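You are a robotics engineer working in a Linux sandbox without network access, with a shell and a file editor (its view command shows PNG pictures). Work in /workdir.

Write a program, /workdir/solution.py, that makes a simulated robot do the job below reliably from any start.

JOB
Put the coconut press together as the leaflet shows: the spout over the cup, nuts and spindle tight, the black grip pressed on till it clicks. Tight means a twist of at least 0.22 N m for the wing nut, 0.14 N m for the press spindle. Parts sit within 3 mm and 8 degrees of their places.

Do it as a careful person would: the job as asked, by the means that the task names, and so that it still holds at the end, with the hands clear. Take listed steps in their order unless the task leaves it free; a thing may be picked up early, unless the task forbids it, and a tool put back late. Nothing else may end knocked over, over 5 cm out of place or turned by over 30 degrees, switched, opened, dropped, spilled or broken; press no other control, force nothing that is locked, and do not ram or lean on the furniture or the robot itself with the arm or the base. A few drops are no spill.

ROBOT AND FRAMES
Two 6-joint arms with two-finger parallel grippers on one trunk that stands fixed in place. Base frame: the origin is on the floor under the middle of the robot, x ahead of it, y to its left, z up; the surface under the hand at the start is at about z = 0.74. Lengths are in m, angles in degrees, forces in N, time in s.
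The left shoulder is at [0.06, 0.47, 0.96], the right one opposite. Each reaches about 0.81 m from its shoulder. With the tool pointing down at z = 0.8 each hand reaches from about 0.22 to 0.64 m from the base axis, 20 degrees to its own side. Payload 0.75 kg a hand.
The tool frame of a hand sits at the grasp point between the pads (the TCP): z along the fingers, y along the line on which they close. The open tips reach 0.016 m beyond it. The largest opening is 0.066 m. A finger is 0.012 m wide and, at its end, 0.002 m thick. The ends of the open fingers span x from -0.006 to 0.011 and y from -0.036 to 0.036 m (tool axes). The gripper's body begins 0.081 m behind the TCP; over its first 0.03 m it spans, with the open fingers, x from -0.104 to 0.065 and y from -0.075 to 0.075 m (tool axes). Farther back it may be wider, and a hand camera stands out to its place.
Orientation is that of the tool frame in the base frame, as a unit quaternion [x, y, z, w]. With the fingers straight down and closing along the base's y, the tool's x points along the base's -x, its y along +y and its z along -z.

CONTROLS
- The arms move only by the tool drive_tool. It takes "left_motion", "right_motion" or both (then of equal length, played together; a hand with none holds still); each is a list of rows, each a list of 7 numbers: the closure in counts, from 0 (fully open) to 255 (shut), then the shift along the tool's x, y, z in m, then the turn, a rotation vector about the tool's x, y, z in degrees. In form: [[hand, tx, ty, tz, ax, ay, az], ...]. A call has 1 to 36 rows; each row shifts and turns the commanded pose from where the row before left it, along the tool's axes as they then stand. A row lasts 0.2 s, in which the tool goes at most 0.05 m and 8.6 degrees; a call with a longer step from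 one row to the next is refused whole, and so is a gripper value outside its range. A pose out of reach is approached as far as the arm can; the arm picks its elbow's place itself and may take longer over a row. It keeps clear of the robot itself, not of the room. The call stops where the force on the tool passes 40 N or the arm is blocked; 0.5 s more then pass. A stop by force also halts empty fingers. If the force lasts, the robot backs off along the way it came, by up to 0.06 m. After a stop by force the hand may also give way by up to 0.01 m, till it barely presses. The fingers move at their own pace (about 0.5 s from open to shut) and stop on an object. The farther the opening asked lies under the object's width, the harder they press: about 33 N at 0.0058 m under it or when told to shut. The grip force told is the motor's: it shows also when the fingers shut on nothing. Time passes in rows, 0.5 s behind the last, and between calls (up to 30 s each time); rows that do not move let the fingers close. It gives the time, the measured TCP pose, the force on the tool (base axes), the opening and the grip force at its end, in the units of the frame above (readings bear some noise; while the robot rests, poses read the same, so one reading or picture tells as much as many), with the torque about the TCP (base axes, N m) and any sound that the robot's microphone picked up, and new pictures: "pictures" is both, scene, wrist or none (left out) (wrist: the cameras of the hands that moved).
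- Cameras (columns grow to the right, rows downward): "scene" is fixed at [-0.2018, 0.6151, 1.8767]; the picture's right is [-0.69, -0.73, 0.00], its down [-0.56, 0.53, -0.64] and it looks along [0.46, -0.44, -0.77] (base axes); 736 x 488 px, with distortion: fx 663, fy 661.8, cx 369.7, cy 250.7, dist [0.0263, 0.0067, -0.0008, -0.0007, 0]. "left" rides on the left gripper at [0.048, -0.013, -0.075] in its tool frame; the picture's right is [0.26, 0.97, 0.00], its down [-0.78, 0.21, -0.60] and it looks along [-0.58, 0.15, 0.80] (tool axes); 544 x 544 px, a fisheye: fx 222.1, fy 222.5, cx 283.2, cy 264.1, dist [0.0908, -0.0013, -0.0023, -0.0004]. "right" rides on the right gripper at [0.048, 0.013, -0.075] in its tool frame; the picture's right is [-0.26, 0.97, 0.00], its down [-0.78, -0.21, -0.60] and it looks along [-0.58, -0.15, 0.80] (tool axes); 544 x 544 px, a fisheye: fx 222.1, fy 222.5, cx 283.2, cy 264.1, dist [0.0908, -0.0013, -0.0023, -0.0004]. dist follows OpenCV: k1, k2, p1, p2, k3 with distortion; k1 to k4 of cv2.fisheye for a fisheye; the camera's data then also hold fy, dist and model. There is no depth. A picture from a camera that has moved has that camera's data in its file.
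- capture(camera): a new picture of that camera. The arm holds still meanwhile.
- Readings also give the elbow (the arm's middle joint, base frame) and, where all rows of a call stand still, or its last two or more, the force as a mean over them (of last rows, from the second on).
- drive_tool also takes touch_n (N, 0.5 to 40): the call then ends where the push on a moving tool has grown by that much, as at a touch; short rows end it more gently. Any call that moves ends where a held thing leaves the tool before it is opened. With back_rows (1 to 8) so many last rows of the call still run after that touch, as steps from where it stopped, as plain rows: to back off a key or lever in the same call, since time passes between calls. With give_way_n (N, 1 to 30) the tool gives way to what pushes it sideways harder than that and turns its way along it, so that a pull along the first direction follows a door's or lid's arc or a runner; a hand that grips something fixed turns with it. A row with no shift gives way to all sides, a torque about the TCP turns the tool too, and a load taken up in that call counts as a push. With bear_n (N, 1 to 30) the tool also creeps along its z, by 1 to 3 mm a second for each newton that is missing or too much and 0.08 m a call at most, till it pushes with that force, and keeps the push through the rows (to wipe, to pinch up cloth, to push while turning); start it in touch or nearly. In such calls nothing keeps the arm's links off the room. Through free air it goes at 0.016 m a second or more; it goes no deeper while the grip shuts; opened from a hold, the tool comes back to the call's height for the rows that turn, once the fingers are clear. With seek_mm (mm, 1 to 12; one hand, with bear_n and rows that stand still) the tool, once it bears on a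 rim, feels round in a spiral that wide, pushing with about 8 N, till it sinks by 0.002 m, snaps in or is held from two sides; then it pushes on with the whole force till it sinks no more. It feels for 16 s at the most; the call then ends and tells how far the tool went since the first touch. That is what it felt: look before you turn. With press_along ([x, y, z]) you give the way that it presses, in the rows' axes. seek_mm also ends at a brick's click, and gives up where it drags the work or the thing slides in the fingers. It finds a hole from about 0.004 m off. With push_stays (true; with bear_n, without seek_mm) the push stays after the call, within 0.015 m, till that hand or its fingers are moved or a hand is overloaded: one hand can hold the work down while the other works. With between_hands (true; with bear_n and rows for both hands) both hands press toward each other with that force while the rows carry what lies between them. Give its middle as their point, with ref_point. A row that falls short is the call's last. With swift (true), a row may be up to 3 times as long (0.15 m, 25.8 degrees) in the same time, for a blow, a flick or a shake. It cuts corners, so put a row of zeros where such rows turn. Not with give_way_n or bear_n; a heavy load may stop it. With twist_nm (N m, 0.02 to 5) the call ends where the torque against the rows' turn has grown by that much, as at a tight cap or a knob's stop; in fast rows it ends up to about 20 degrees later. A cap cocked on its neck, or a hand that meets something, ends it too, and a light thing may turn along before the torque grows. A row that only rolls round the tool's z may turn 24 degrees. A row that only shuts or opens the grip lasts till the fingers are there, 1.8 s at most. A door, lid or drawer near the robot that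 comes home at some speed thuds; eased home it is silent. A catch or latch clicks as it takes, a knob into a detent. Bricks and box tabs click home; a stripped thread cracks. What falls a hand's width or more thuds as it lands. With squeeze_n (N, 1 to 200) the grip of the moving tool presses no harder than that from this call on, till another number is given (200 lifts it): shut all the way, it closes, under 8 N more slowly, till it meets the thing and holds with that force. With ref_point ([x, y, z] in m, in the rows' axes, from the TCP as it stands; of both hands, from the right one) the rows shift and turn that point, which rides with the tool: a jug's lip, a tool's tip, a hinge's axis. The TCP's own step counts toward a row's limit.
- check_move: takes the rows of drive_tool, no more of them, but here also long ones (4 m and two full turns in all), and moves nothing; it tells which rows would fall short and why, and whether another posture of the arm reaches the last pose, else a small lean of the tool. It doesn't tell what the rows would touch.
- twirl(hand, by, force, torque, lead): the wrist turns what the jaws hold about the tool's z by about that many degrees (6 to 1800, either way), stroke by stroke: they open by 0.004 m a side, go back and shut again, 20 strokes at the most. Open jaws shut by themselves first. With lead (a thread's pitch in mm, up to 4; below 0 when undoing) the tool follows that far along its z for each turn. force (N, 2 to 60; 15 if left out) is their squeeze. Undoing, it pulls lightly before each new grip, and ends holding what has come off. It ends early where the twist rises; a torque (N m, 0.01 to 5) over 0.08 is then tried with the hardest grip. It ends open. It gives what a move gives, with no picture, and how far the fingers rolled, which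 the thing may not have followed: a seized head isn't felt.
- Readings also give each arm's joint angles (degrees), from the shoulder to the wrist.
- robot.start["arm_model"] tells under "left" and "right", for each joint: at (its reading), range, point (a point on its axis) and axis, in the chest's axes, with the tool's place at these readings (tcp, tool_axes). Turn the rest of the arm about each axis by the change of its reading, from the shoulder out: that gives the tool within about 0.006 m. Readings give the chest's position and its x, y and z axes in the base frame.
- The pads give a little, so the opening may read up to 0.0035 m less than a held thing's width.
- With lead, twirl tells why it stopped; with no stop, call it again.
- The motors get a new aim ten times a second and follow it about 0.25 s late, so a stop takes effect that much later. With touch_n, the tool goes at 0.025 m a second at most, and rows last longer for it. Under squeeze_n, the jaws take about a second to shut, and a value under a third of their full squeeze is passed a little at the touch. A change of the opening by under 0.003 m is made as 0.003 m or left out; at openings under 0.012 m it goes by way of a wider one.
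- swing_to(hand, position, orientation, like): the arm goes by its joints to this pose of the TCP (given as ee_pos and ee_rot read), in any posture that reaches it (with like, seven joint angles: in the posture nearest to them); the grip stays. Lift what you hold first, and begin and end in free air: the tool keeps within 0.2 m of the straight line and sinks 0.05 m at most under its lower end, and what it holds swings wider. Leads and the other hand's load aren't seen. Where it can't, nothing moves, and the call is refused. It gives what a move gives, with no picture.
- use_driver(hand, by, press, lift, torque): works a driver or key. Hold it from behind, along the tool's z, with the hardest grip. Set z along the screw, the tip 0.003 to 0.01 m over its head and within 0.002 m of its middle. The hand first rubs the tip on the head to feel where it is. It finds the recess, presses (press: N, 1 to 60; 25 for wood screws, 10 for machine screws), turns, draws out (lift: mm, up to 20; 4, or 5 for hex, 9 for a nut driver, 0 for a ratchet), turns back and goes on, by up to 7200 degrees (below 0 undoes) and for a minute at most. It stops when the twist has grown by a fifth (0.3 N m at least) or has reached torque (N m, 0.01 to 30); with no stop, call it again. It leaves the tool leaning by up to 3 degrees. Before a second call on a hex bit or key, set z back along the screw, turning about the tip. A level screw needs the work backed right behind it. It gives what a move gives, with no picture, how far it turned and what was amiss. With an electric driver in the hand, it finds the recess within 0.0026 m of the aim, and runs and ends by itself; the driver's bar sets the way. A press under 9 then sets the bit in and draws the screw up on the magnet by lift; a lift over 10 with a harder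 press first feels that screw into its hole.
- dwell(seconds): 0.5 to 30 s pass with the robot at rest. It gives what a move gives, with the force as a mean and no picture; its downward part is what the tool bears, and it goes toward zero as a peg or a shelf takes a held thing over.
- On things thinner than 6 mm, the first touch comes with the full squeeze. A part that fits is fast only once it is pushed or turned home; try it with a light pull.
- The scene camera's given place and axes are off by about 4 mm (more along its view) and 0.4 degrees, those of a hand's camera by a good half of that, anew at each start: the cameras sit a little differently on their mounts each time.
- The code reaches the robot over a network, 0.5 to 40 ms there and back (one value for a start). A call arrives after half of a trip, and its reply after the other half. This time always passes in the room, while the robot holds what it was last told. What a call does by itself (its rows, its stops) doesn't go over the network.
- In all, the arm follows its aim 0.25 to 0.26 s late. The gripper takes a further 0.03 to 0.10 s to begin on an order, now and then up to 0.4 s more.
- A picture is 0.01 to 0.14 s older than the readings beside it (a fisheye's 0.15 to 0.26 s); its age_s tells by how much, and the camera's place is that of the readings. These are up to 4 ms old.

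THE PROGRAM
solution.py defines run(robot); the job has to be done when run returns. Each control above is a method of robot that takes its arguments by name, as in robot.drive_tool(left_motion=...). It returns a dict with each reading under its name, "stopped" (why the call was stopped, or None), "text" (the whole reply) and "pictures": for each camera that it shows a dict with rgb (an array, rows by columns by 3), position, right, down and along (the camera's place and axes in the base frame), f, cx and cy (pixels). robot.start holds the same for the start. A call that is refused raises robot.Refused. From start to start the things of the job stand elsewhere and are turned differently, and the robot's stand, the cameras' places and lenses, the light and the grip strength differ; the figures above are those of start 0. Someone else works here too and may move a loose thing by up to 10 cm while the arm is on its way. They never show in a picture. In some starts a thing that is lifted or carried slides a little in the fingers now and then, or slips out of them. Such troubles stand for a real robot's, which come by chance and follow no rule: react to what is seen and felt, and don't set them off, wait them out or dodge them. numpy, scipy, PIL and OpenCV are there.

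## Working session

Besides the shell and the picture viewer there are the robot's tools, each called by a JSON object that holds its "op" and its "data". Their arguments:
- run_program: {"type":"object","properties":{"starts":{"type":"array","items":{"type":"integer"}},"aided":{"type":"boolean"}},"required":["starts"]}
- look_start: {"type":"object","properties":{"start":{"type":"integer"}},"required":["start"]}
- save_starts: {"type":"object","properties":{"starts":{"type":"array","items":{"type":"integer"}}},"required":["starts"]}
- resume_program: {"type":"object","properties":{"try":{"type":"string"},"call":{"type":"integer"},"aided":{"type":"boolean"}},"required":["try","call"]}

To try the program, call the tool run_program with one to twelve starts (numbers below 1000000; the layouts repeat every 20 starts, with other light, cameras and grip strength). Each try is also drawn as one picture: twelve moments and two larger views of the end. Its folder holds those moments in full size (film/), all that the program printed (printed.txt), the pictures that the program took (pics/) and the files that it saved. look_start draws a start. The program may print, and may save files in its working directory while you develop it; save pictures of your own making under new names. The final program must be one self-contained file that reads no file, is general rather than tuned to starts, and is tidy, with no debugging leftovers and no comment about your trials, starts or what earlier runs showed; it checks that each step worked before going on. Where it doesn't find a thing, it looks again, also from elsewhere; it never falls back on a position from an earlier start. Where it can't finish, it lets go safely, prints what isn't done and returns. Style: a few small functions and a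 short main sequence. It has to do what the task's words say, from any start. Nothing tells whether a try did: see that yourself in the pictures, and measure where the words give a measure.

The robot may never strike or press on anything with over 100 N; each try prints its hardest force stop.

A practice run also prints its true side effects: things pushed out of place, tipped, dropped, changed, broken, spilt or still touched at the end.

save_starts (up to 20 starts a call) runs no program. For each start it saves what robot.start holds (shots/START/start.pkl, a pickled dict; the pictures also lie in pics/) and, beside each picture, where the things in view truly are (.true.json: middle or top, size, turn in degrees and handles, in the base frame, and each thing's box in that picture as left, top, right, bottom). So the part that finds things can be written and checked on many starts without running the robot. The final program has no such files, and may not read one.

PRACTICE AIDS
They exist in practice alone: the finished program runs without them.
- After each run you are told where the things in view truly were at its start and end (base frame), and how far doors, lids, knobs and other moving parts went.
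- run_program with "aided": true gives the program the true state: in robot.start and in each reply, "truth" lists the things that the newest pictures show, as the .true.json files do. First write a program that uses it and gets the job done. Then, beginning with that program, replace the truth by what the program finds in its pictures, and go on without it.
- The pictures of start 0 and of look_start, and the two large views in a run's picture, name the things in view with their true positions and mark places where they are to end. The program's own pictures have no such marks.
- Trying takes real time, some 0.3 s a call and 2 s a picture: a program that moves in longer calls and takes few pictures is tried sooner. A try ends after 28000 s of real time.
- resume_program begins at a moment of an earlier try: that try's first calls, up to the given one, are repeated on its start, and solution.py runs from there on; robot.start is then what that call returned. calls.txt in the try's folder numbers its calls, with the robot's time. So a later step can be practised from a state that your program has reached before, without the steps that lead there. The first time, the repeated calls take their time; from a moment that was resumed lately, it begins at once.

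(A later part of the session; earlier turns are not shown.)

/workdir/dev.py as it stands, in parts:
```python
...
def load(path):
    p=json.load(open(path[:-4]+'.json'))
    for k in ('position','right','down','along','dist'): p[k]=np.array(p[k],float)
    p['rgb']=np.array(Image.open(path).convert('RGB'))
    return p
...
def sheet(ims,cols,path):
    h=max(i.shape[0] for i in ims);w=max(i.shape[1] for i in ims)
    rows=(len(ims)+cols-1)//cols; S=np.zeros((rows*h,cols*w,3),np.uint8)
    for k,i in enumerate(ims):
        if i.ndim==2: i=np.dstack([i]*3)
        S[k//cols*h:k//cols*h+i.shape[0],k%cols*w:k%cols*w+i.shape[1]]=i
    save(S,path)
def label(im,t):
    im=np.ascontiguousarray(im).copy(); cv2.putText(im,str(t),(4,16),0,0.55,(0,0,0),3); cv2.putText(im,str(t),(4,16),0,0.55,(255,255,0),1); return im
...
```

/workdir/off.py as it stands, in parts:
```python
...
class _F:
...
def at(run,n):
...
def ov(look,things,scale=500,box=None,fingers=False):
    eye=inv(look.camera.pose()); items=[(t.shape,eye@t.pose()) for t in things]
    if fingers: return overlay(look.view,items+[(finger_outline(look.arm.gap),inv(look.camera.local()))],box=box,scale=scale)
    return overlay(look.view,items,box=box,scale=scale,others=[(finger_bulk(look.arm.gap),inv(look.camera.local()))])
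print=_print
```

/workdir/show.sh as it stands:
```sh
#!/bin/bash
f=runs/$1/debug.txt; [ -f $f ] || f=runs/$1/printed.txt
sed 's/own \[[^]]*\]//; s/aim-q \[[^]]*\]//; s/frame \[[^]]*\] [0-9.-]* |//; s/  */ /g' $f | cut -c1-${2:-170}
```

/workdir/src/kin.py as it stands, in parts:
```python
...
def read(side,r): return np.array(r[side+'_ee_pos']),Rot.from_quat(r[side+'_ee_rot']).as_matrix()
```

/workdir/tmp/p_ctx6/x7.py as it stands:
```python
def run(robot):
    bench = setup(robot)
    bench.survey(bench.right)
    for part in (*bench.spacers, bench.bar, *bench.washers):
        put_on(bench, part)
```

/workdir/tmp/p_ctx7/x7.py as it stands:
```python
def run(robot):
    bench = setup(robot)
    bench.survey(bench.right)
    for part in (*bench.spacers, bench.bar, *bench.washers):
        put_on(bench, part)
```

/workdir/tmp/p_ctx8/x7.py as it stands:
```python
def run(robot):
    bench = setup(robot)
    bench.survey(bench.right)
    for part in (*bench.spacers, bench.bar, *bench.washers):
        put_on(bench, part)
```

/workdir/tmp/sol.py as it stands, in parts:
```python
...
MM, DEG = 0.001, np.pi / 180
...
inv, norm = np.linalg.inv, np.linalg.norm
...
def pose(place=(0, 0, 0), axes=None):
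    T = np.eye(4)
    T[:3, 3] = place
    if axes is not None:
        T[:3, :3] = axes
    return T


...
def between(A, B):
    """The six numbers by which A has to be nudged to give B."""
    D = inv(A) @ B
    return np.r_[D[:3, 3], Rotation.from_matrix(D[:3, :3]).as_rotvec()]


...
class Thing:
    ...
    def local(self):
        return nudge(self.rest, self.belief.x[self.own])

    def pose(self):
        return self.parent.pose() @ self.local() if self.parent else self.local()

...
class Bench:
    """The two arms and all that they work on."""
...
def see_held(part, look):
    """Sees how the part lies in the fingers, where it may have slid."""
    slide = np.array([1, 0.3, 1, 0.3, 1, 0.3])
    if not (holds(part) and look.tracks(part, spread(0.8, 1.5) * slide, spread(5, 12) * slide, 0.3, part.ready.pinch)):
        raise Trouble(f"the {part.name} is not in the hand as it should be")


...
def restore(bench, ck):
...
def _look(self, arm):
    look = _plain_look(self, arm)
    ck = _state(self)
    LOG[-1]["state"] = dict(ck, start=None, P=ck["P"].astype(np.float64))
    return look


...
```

```bash
cd /workdir && ./show.sh 034_start72 220 | sed -n '436,570p'
```

```text
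PART washer
 grip cost 12.0 lean 0 open 50 [ 16.36 27.79 111.87 -1.47 40.19 -43.21] [46.36 35. 60.41 -1.55 84.45 54.25]
 #478 sees washer True 0.85/1.00 moved [-0.3 -1.1 0. ] | err [-1.2 1.4 0. ] tilt 0.0 true 0
 #480 sees washer True 0.80/1.00 moved [-0.02 0.12 -0.01] | err [-1.2 1.5 -0. ] tilt 0.0 true 0
#484 shut: tcp [ 431.17 -364.23 769.53] gap 25.7 F [-2.6 -1.4 1. ] T [ 0.02 0.1 -0.04] miss [-0.13 -0.35 0.64] [0.11 0.28 0.02]
 #486 sees washer True 0.53/1.00 moved [ 0.37 0.43 -0.07] | err [-1. 1.9 0.5] tilt 1.8 true 3
 #489 sees washer True 0.54/0.99 moved [-0.26 0.26 0.72] | err [-2.1 3.2 0.6] tilt 0.6 true 1
 #489 sees frame True 0.85/0.29 moved [-0.22 0.28 -0.13] | err [-3. 2.8 0.3] tilt 0.2 true 0
CHECKPOINT washer brought 490 t=837
 #491 sees washer True 0.49/0.99 moved [-0.12 0.18 0.86] | err [-2.2 2.9 1.2] tilt 1.7 true 1
 #491 sees frame True 0.72/0.17 moved [ 0.37 -0.24 -0.36] | err [-2.6 2.5 -0. ] tilt 0.2 true 0
 #493 sees washer True 0.48/0.99 moved [-0.12 0.13 0.33] | err [-3.3 3.7 2. ] tilt 1.3 true 1
 #493 sees frame True 0.66/0.20 moved [-1.16 -1.36 -0.45] | err [-3.8 1.2 -0.5] tilt 0.2 true 0
 hover [ 0.33 0.25 17.24] tilt 0.1
 sink [ 0.33 0.25 17.24] [0.8 1.4 2.1]
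 sink [ 0.03 0.59 16.65] [0.8 2.2 5. ]
 sink [-0.41 1.36 13.47] [1.3 2.2 1.4]
 sink [-0.38 1.27 9.08] [3.2 2.9 1.5]
 sink [-0.42 1.33 5.77] [ 6.2 7.4 -2.1]
 #500 sees washer True 0.42/0.90 moved [-0.3 0.15 0.24] | err [-3.5 3.8 3.2] tilt 1.9 true 3
 #500 sees frame True 0.69/0.21 moved [1.03 1.49 0.11] | err [-2.8 2.7 -0.4] tilt 0.2 true 0
 down to 8.0: [-1.78 0.07 5.86] tilt 1.9 ('TRUE', [0.419, -0.099, 0.934], -157.0, 3, [0.931, 0.937])
 sink [-1.78 0.07 5.86] [ 5.6 6.6 -1.2]
 #501 sees washer True 0.44/0.90 moved [-0.15 0.06 0.06] | err [-3.5 3.9 3.2] tilt 3.0 true 3
 #501 sees frame True 0.67/0.21 moved [-0.11 -0.35 0.07] | err [-2.9 2.3 -0.3] tilt 0.2 true 0
 down to 6.0: [-1.83 0.19 5.8 ] tilt 3.0 ('TRUE', [0.419, -0.099, 0.934], -157.0, 3, [0.931, 0.937])
 #504 sees frame True 0.65/0.28 moved [0.03 0.1 0.25] | err [-2.9 2.4 -0.1] tilt 0.2 true 0
 #504 sees washer True 0.75/0.92 moved [-0.93 -0.28 1.24] | err [-2.6 2.6 0.9] tilt 0.3 true 0
 left at [-0.87 -0.3 1.14] tilt 0.3 ('TRUE', [0.419, -0.098, 0.931], -157.0, 0, [0.929, 0.933])
CHECKPOINT washer 505 t=858
PART washer
 grip cost 12.5 lean 0 open 50 [ 23.95 30.07 107.38 -1.55 42.46 -50.58] [61.87 19.66 85.71 -1.47 74.46 69.61]
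 #509 sees washer True 0.87/1.00 moved [-0.17 -1.03 0.04] | err [-1.5 1.4 0. ] tilt 0.0 true 0
 #511 sees washer True 0.77/1.00 moved [ 0.02 -0.01 0.03] | err [-1.5 1.4 0.1] tilt 0.0 true 0
#514 shut: tcp [ 430.65 -308.39 768.37] gap 25.0 F [0.2 0. 8. ] T [-0.09 0.06 -0.01] miss [ 0.35 0.34 -0.6 ] [ 0.07 -0.3 -0.37]
 #516 sees washer True 0.47/0.98 moved [ 0.2 -0.22 -0.23] | err [-1.6 1.3 -0.1] tilt 3.1 true 1
 #519 sees washer True 0.51/0.99 moved [ 0.54 0.05 -0.03] | err [-2.1 3. 0.8] tilt 1.1 true 2
 #519 sees frame True 0.78/0.30 moved [-0.13 0.18 -0.12] | err [-3.1 2.6 -0.1] tilt 0.2 true 0
CHECKPOINT washer brought 520 t=891
 #521 sees washer True 0.42/0.99 moved [-0.07 0.08 0.44] | err [-2.3 2.8 2.7] tilt 2.0 true 3
 #521 sees frame True 0.77/0.29 moved [0.03 0.15 0.26] | err [-3. 2.8 0.1] tilt 0.2 true 0
 #523 sees washer True 0.40/0.97 moved [-0.07 0.08 0.82] | err [-3.1 3.3 2.9] tilt 2.0 true 3
 #523 sees frame True 0.69/0.29 moved [-0.48 0.25 -0.03] | err [-3.5 3. 0.1] tilt 0.2 true 0
 hover [-0.1 0.01 18.49] tilt 0.3
 sink [-0.1 0.01 18.49] [2.9 3.4 0.3]
 sink [-0.46 -0.45 17.25] [-0.9 -0.9 0.9]
 sink [-0.39 -0.6 15.95] [ 0.1 -1.1 1. ]
 sink [ 0.18 -0.14 12.57] [-1.7 -2.1 0.4]
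 sink [ 0.25 -0.21 9.17] [-0.7 -2.6 0.3]
 sink [ 0.59 -0.29 6.25] [ 2.5 4.4 -0.3]
 #531 sees washer False 0.29/0.91 moved [0. 0. 0.] | err [-2.9 2.8 3.5] tilt 0.7 true 5
Starting over: the washer is not in the hand as it should be
 #538 drive_tool: stopped in row 13 (right hand): the force on the tool changed by as much as was asked; the commanded pose now lies on the row's line, as far along as the tool got 
 #543 sees frame True 0.70/0.41 moved [ 0.03 -0.02 -0.04] | err [-3.2 2.6 -0.1] tilt 0.2 true 0
 spot star grip 0 [ 405.88 -465.98] 31 0.94 36.5 True
 spot spindle 0 [ 500.73 -455.2 ] 0 0.73 28.0 True
 spot washer 0 [ 429.69 -310.57] 0 0.88 26.1 True
 spot washer 1 [ 428.54 -307.81] -0 0.76 21.3 True
 spot wing nut 0 [ 354.81 -388.92] 90 0.75 30.8 True
 spot wing nut 0 [ 353.82 -316.78] 91 0.71 28.1 True
 spot wing nut 0 [ 412.67 -453.99] 151 0.46 8.9 False
 spot wing nut 0 [ 353.79 -316.77] 172 0.42 13.1 True
 spot wing nut 0 [ 354.81 -388.92] 90 0.75 30.7 False
 spot wing nut 0 [ 353.82 -316.78] 91 0.71 28.1 True
 spot wing nut 0 [ 412.67 -453.99] 151 0.46 8.9 False
 spot wing nut 0 [ 353.79 -316.77] 172 0.42 13.1 True
 spot washer 0 [ 430.3 -313.53] -0 0.60 22.1 True
 spot washer 1 [ 431.22 -305.95] -0 0.42 12.9 True
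 grip cost 12.5 lean 0 open 50 [ 23.62 29.7 107.98 -1.49 42.14 -81. ] [61.96 19.61 85.76 -1.54 74.48 69.76]
 #554 sees washer True 0.82/1.00 moved [0.28 1.84 0.02] | err [-1.4 1.3 0. ] tilt 0.0 true 0
 #556 sees washer True 0.70/1.00 moved [-0.07 -0.5 0.21] | err [-1.5 0.8 0.2] tilt 0.0 true 0
#561 shut: tcp [ 429.96 -309.53 768.14] gap 25.0 F [0.3 1. 1.6] T [-0.02 0.04 0.03] miss [ 0.23 -0.24 -0.99] [-0.01 0.18 -0.22]
 #563 sees washer True 0.49/0.98 moved [-0.1 0.86 -1.88] | err [-0.8 1.3 -0.8] tilt 4.4 true 2
 #567 sees washer True 0.48/0.98 moved [0.2 0.17 1.28] | err [-2.4 2.3 0.9] tilt 0.5 true 3
 #567 sees frame True 0.78/0.31 moved [-0.15 -0.29 0.26] | err [-3.4 2.3 0.1] tilt 0.2 true 0
CHECKPOINT washer brought 568 t=991
 #569 sees washer True 0.32/0.97 moved [-0.3 0.18 1.19] | err [-2.5 2.6 2.1] tilt 2.3 true 3
 #569 sees frame True 0.70/0.31 moved [ 0.23 0.13 -0.04] | err [-3.2 2.4 0. ] tilt 0.2 true 0
 #571 sees washer True 0.36/0.98 moved [-0.05 0.1 0.95] | err [-3.1 2.9 3.5] tilt 3.3 true 4
 #571 sees frame True 0.71/0.30 moved [0.09 0.2 0.05] | err [-3.1 2.6 0.1] tilt 0.2 true 0
 hover [-0.25 0.5 17.4 ] tilt 0.4
 sink [-0.25 0.5 17.4 ] [0.3 0.6 1.1]
 sink [-0.04 0.11 16.3 ] [0.4 0.1 1.5]
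 sink [-0.42 -0.5 12.51] [-0.4 0.2 0.9]
 sink [-0.44 -0.05 9.71] [-1.4 -3. -1.1]
 sink [-0.71 -0.08 6.81] [1.3 4.5 0.2]
 #578 sees washer False 0.29/0.89 moved [0. 0. 0.] | err [-3.5 3. 4.2] tilt 0.5 true 8
Starting over: the washer is not in the hand as it should be
 #586 drive_tool: stopped in row 11 (right hand): the force on the tool changed by as much as was asked; the commanded pose now lies on the row's line, as far along as the tool got 
 #591 sees frame True 0.72/0.40 moved [ 0.01 -0.02 -0.04] | err [-3.1 2.3 -0.1] tilt 0.2 true 0
 spot star grip 0 [ 405.67 -466.65] 31 0.94 36.7 True
 spot spindle 0 [ 500.33 -455.7 ] 0 0.70 26.9 True
 spot washer 0 [ 428.91 -311.74] 0 0.86 25.6 True
 spot washer 1 [ 427.69 -308.94] -0 0.75 21.1 True
 spot washer 1 [ 502.3 -459.49] 0 0.35 1.8 False
 spot wing nut 0 [ 354.39 -389.68] 91 0.76 31.3 True
 spot wing nut 0 [ 353.23 -317.76] 90 0.74 29.3 True
 spot wing nut 0 [ 353.26 -317.67] 172 0.45 14.2 True
 spot wing nut 0 [ 354.39 -389.68] 91 0.76 31.1 False
 spot wing nut 0 [ 353.23 -317.76] 90 0.74 29.3 True
 spot wing nut 0 [ 353.26 -317.67] 172 0.45 14.2 True
 spot washer 0 [ 429.47 -314.16] -0 0.63 23.6 True
 spot washer 1 [ 430.35 -306.45] -0 0.43 13.5 True
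 grip cost 12.5 lean 0 open 50 [ 23.54 29.65 108.03 -1.46 42.11 -66.15] [61.93 19.61 85.72 -1.54 74.5 69.71]
 #602 sees washer True 0.85/1.00 moved [ 0.44 1.77 -0.02] | err [-1.1 0.6 -0. ] tilt 0.0 true 0
 #604 sees washer True 0.71/1.00 moved [ 0.01 -0.15 0.12] | err [-1.1 0.5 0.1] tilt 0.0 true 0
#612 shut: tcp [ 429.66 -309.46 768.77] gap 25.7 F [ 2.1 0.9 -1.6] T [-0.07 0.09 0.01] miss [-0.27 0.07 -0.22] [0.11 0.02 0.12]
 #614 sees washer True 0.47/1.00 moved [-0.27 0.78 -1. ] | err [-1.7 1.4 -0.9] tilt 4.2 true 1
 #617 sees washer True 0.45/1.00 moved [0.17 0.16 1.52] | err [-2.5 2.9 1.4] tilt 1.0 true 3
 #617 sees frame True 0.77/0.31 moved [-0.22 -0.47 0.27] | err [-3.3 1.8 0.1] tilt 0.2 true 0
CHECKPOINT washer brought 618 t=1095
 #619 sees washer True 0.35/1.00 moved [-0.28 0.12 1.32] | err [-3.6 2.6 3.1] tilt 2.8 true 4
 #619 sees frame True 0.74/0.32 moved [-0.26 0.71 -0.07] | err [-3.6 2.5 0.1] tilt 0.2 true 0
 #621 sees washer True 0.31/1.00 moved [-0.08 0.04 1.02] | err [-2.9 3.1 5.4] tilt 3.7 true 7
 #621 sees frame True 0.70/0.31 moved [ 0.21 0.37 -0.01] | err [-3.4 2.9 0.1] tilt 0.2 true 0
 hover [ 0.39 -0.05 18.95] tilt 0.1
 sink [ 0.39 -0.05 18.95] [-1.5 -2.5 0.2]
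 sink [ 0.6 0.48 18.65] [-0.9 -0.7 0.7]
 sink [ 0.25 -0.11 15.46] [0.2 0. 0.5]
 sink [ 0.51 0.37 12.45] [2. 2.5 0.2]
 sink [ 0.08 -0.02 9.74] [-0.1 -0.4 0.5]
 sink [ 0.19 -0.62 6.73] [1.7 4.6 0.5]
 #628 sees washer True 0.31/1.00 moved [-0.01 0.14 0.62] | err [-2.8 2.8 6.7] tilt 2.6 true 11
 #628 sees frame True 0.74/0.26 moved [ 0.09 -0.54 -0.16] | err [-3.3 2.3 -0.1] tilt 0.2 true 0
 down to 8.0: [-0.04 -0.06 7.61] tilt 2.6 ('TRUE', [0.271, -0.079, 0.935], 174.0, 11, [0.93, 0.94])
 sink [-0.04 -0.06 7.61] [ 2.4 4.3 -0.6]
 sink [0.16 0.67 8.41] [0.4 0.7 1.3]
 sink [-0.25 0.28 6.62] [-0.2 0.4 5.4]
 #631 sees washer True 0.37/0.94 moved [0.07 0.01 0.36] | err [-3. 3.2 8. ] tilt 1.9 true 13
 #631 sees frame True 0.85/0.21 moved [-0.2 0.53 0.04] | err [-3.5 2.9 -0.1] tilt 0.2 true 0
 down to 6.0: [-0.07 -0.08 6.84] tilt 2.0 ('TRUE', [0.271, -0.079, 0.934], 175.0, 13, [0.928, 0.939])
 #634 sees frame True 0.86/0.24 moved [ 0.29 -0.09 -0. ] | err [-3.2 2.8 -0.1] tilt 0.2 true 0
 #634 sees washer True 0.76/0.92 moved [-0.06 -0.24 -0.49] | err [-2.6 2.9 -0.3] tilt 0.3 true 0
 left at [-0.06 -0.22 -0.48] tilt 0.3 ('TRUE', [0.271, -0.079, 0.931], 172.0, 0, [0.929, 0.933])
CHECKPOINT washer 635 t=1118
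```

```bash
cd /workdir && cat > tmp/w1.py <<'E'
from off import *
ims=[]
for n in (614,617,619,621,628,631):
    b,look=at('034_start72',n)
    w=[p for p in b.washers if p.parent is b.right][0]
    see_held(w,look)
    T=inv(b.right.pose())@w.pose()
    print(n,T[:3,3]*1e3,T[:3,2],look.fit.score)
    ims.append(label(ov(look,[w],500,box=(205,150,355,300),fingers=True),n))
sheet(ims,3,'tmp/a.png')
E
(ulimit -v 3300000; timeout 300 python3 -c "exec(open('tmp/w1.py').read())" | grep -v sees)
```

```text
614 [ 2.29  0.03 14.67] [ 0.07 -0.02 -1.  ] 0.47476768074306996
617 [ 2.23  0.2  13.14] [ 0.07 -0.   -1.  ] 0.454964361329557
619 [ 2.61  0.26 11.84] [ 0.11  0.   -0.99] 0.34801964066964447
621 [ 2.81  0.3  10.85] [ 0.18  0.01 -0.98] 0.31336420325142295
628 [ 2.96  0.43 10.25] [ 0.22  0.02 -0.97] 0.31420239589891624
631 [2.97 0.46 9.88] [ 0.25  0.03 -0.97] 0.3742808250785991
```

View /workdir/tmp/a.png

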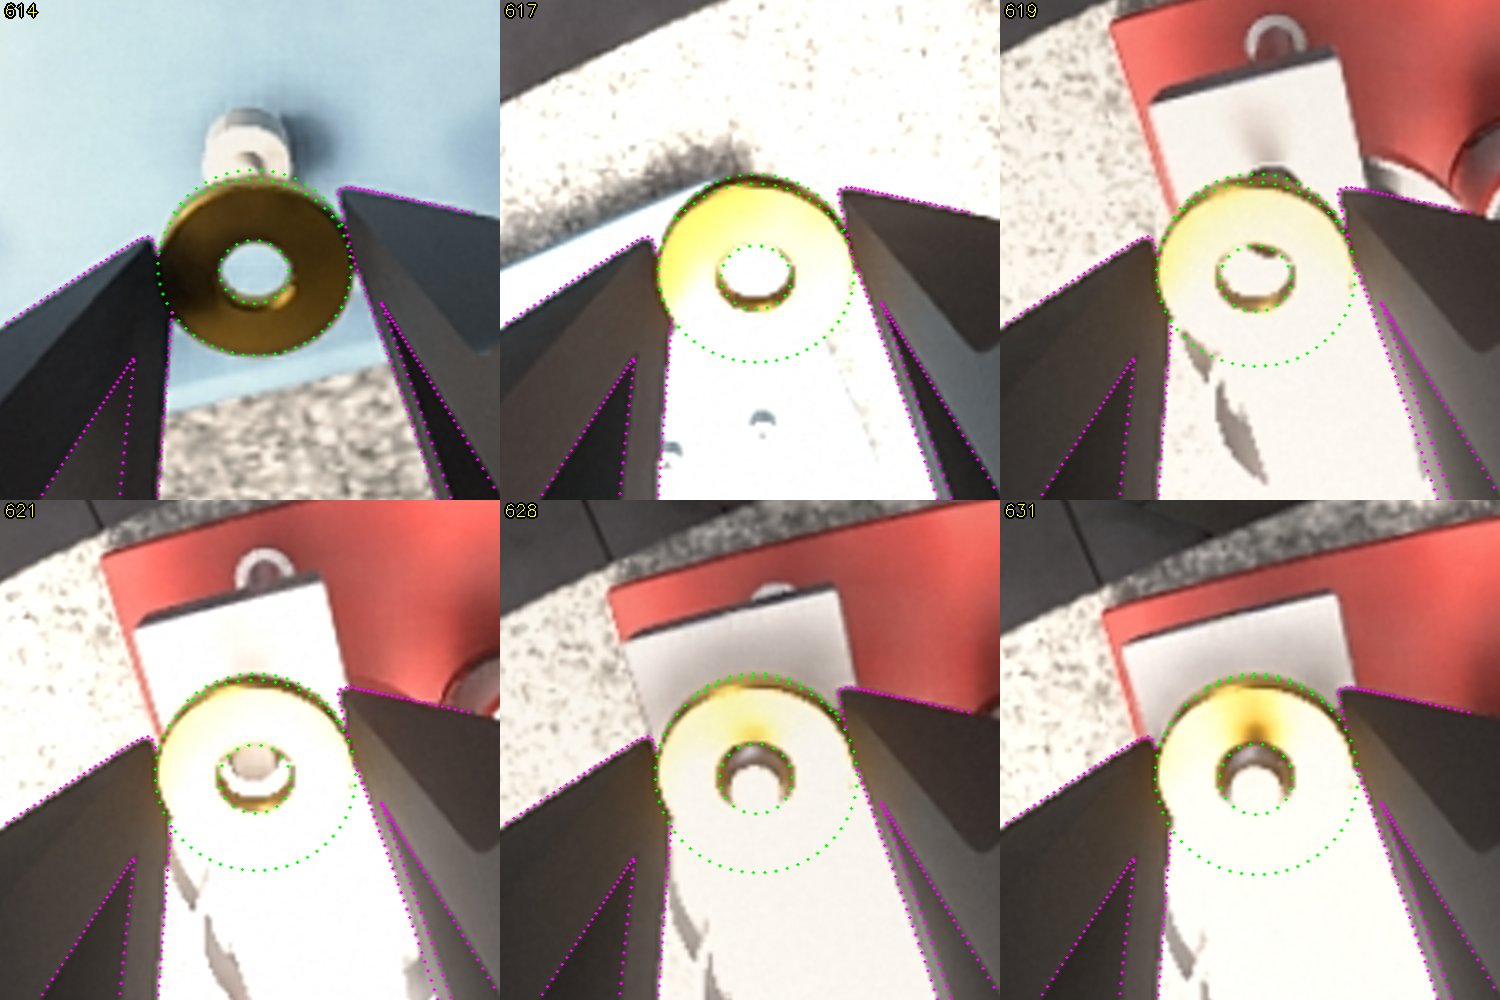

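```bash
cd /workdir && cat > tmp/w2.py <<'E'
from off import *
import off,glob,collections
runs=sorted(os.path.basename(os.path.dirname(f)) for f in glob.glob('runs/0[23][894]_*/log.pkl'))
runs=[r for r in runs if r[:3] in('028','029','034')]
R=collections.defaultdict(list)
for run in runs:
    s,L=pickle.load(open(f'runs/{run}/log.pkl','rb'))
    b=Bench(off._F(s)); seq=collections.defaultdict(list)
    last={}
    for e in L:
        if 'state' not in e: continue
        restore(b,e['state'])
        for i,p in enumerate(b.parts):
            if p.parent is p.arm:
                key=(i,p.rest.tobytes()); seq[key].append((e['n'],p.local()))
    for (i,_),v in seq.items():
        if len(v)<4: continue
        d=between(v[0][1],v[-1][1]); D=inv(v[0][1])@v[-1][1]
        R[b.parts[i].name].append((run[4:],v[0][0],len(v),d[:3]*1e3,np.arccos(D[2,2])/DEG))
for k,v in R.items():
    A=np.array([[norm(x[3][:2]),x[3][2],x[4]] for x in v])
    print(k,len(v),'xy',np.percentile(A[:,0],[50,90,100]),'z',np.percentile(A[:,1],[0,10,50,90,100]),'tilt',np.percentile(A[:,2],[50,90,100]))
    print('    ',[(x[0],x[1],round(x[3][2],1),round(x[4],1)) for x in v if abs(x[3][2])>2 or x[4]>4.5])
E
(ulimit -v 3300000; timeout 500 python3 -c "exec(open('tmp/w2.py').read())" | sed 's/np.float64//g')
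```

```text
cup 15 xy [0.46 1.1  1.5 ] z [-0.75 -0.35  0.07  0.81  0.94] tilt [0.17 0.3  0.32]
     []
strainer 15 xy [0.81 1.44 1.52] z [-1.66 -0.39 -0.12  0.19  1.05] tilt [0.29 0.49 0.85]
     []
drip pan 16 xy [1.15 2.07 2.82] z [-1.91 -1.49 -1.1  -0.2   0.34] tilt [1.09 1.56 2.6 ]
     []
basket 14 xy [1.28 2.35 2.8 ] z [-1.27 -0.89 -0.24  0.32  0.65] tilt [0.59 0.99 1.16]
     []
plunger 14 xy [0.59 1.26 1.46] z [-8.7  -4.06 -1.1  -0.27 -0.07] tilt [0.84 1.57 1.78]
     [('start35', 322, (-8.7), (0.7)), ('start38', 260, (-5.2), (1.8))]
spacer 28 xy [0.87 1.48 1.53] z [-4.18 -2.78 -0.97  0.38  2.1 ] tilt [0.71 1.37 1.73]
     [('start32', 338, (-2.7), (1.3)), ('start35', 392, (-3.7), (1.5)), ('start36', 322, (-4.2), (1.6)), ('start60', 287, (2.1), (1.2)), ('start64', 416, (-2.9), (1.7)), ('start71', 296, (-2.2), (0.8))]
cross bar 14 xy [0.69 1.06 1.18] z [-3.17 -0.67 -0.1   0.14  0.28] tilt [0.84 1.51 2.27]
     [('start35', 431, (-3.2), (1.3))]
washer 30 xy [0.56 1.34 1.62] z [-2.1  -1.33 -0.03  1.39  3.43] tilt [ 3.84  7.18 13.05]
     [('start33', 386, (-0.4), (5.8)), ('start33', 420, (-1.5), (7.2)), ('start34', 420, (-0.4), (5.1)), ('start35', 502, (-2.1), (4.6)), ('start36', 514, (0.8), (6.8)), ('start37', 402, (-0.1), (6.3)), ('start38', 473, (1.2), (6.4)), ('start72', 486, (2.1), (2.0)), ('start72', 516, (1.0), (5.3)), ('start72', 563, (1.6), (7.4)), ('start72', 614, (3.4), (13.0)), ('start73', 425, (-0.3), (9.1))]
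wing nut 28 xy [0.85 1.65 2.27] z [-1.05 -0.06  0.7   1.39  1.74] tilt [0.69 1.79 4.02]
     []
spindle 14 xy [1.06 1.65 2.06] z [-4.65 -1.93  0.02  0.91  1.53] tilt [0.95 1.35 1.71]
     [('start33', 751, (-4.6), (0.4)), ('start60', 813, (-2.2), (1.4))]
star grip 14 xy [0.68 1.42 1.65] z [-5.12 -2.86 -0.27  0.01  0.06] tilt [0.87 1.91 3.84]
     [('start37', 892, (-5.1), (0.8)), ('start38', 908, (-3.8), (0.3))]
```

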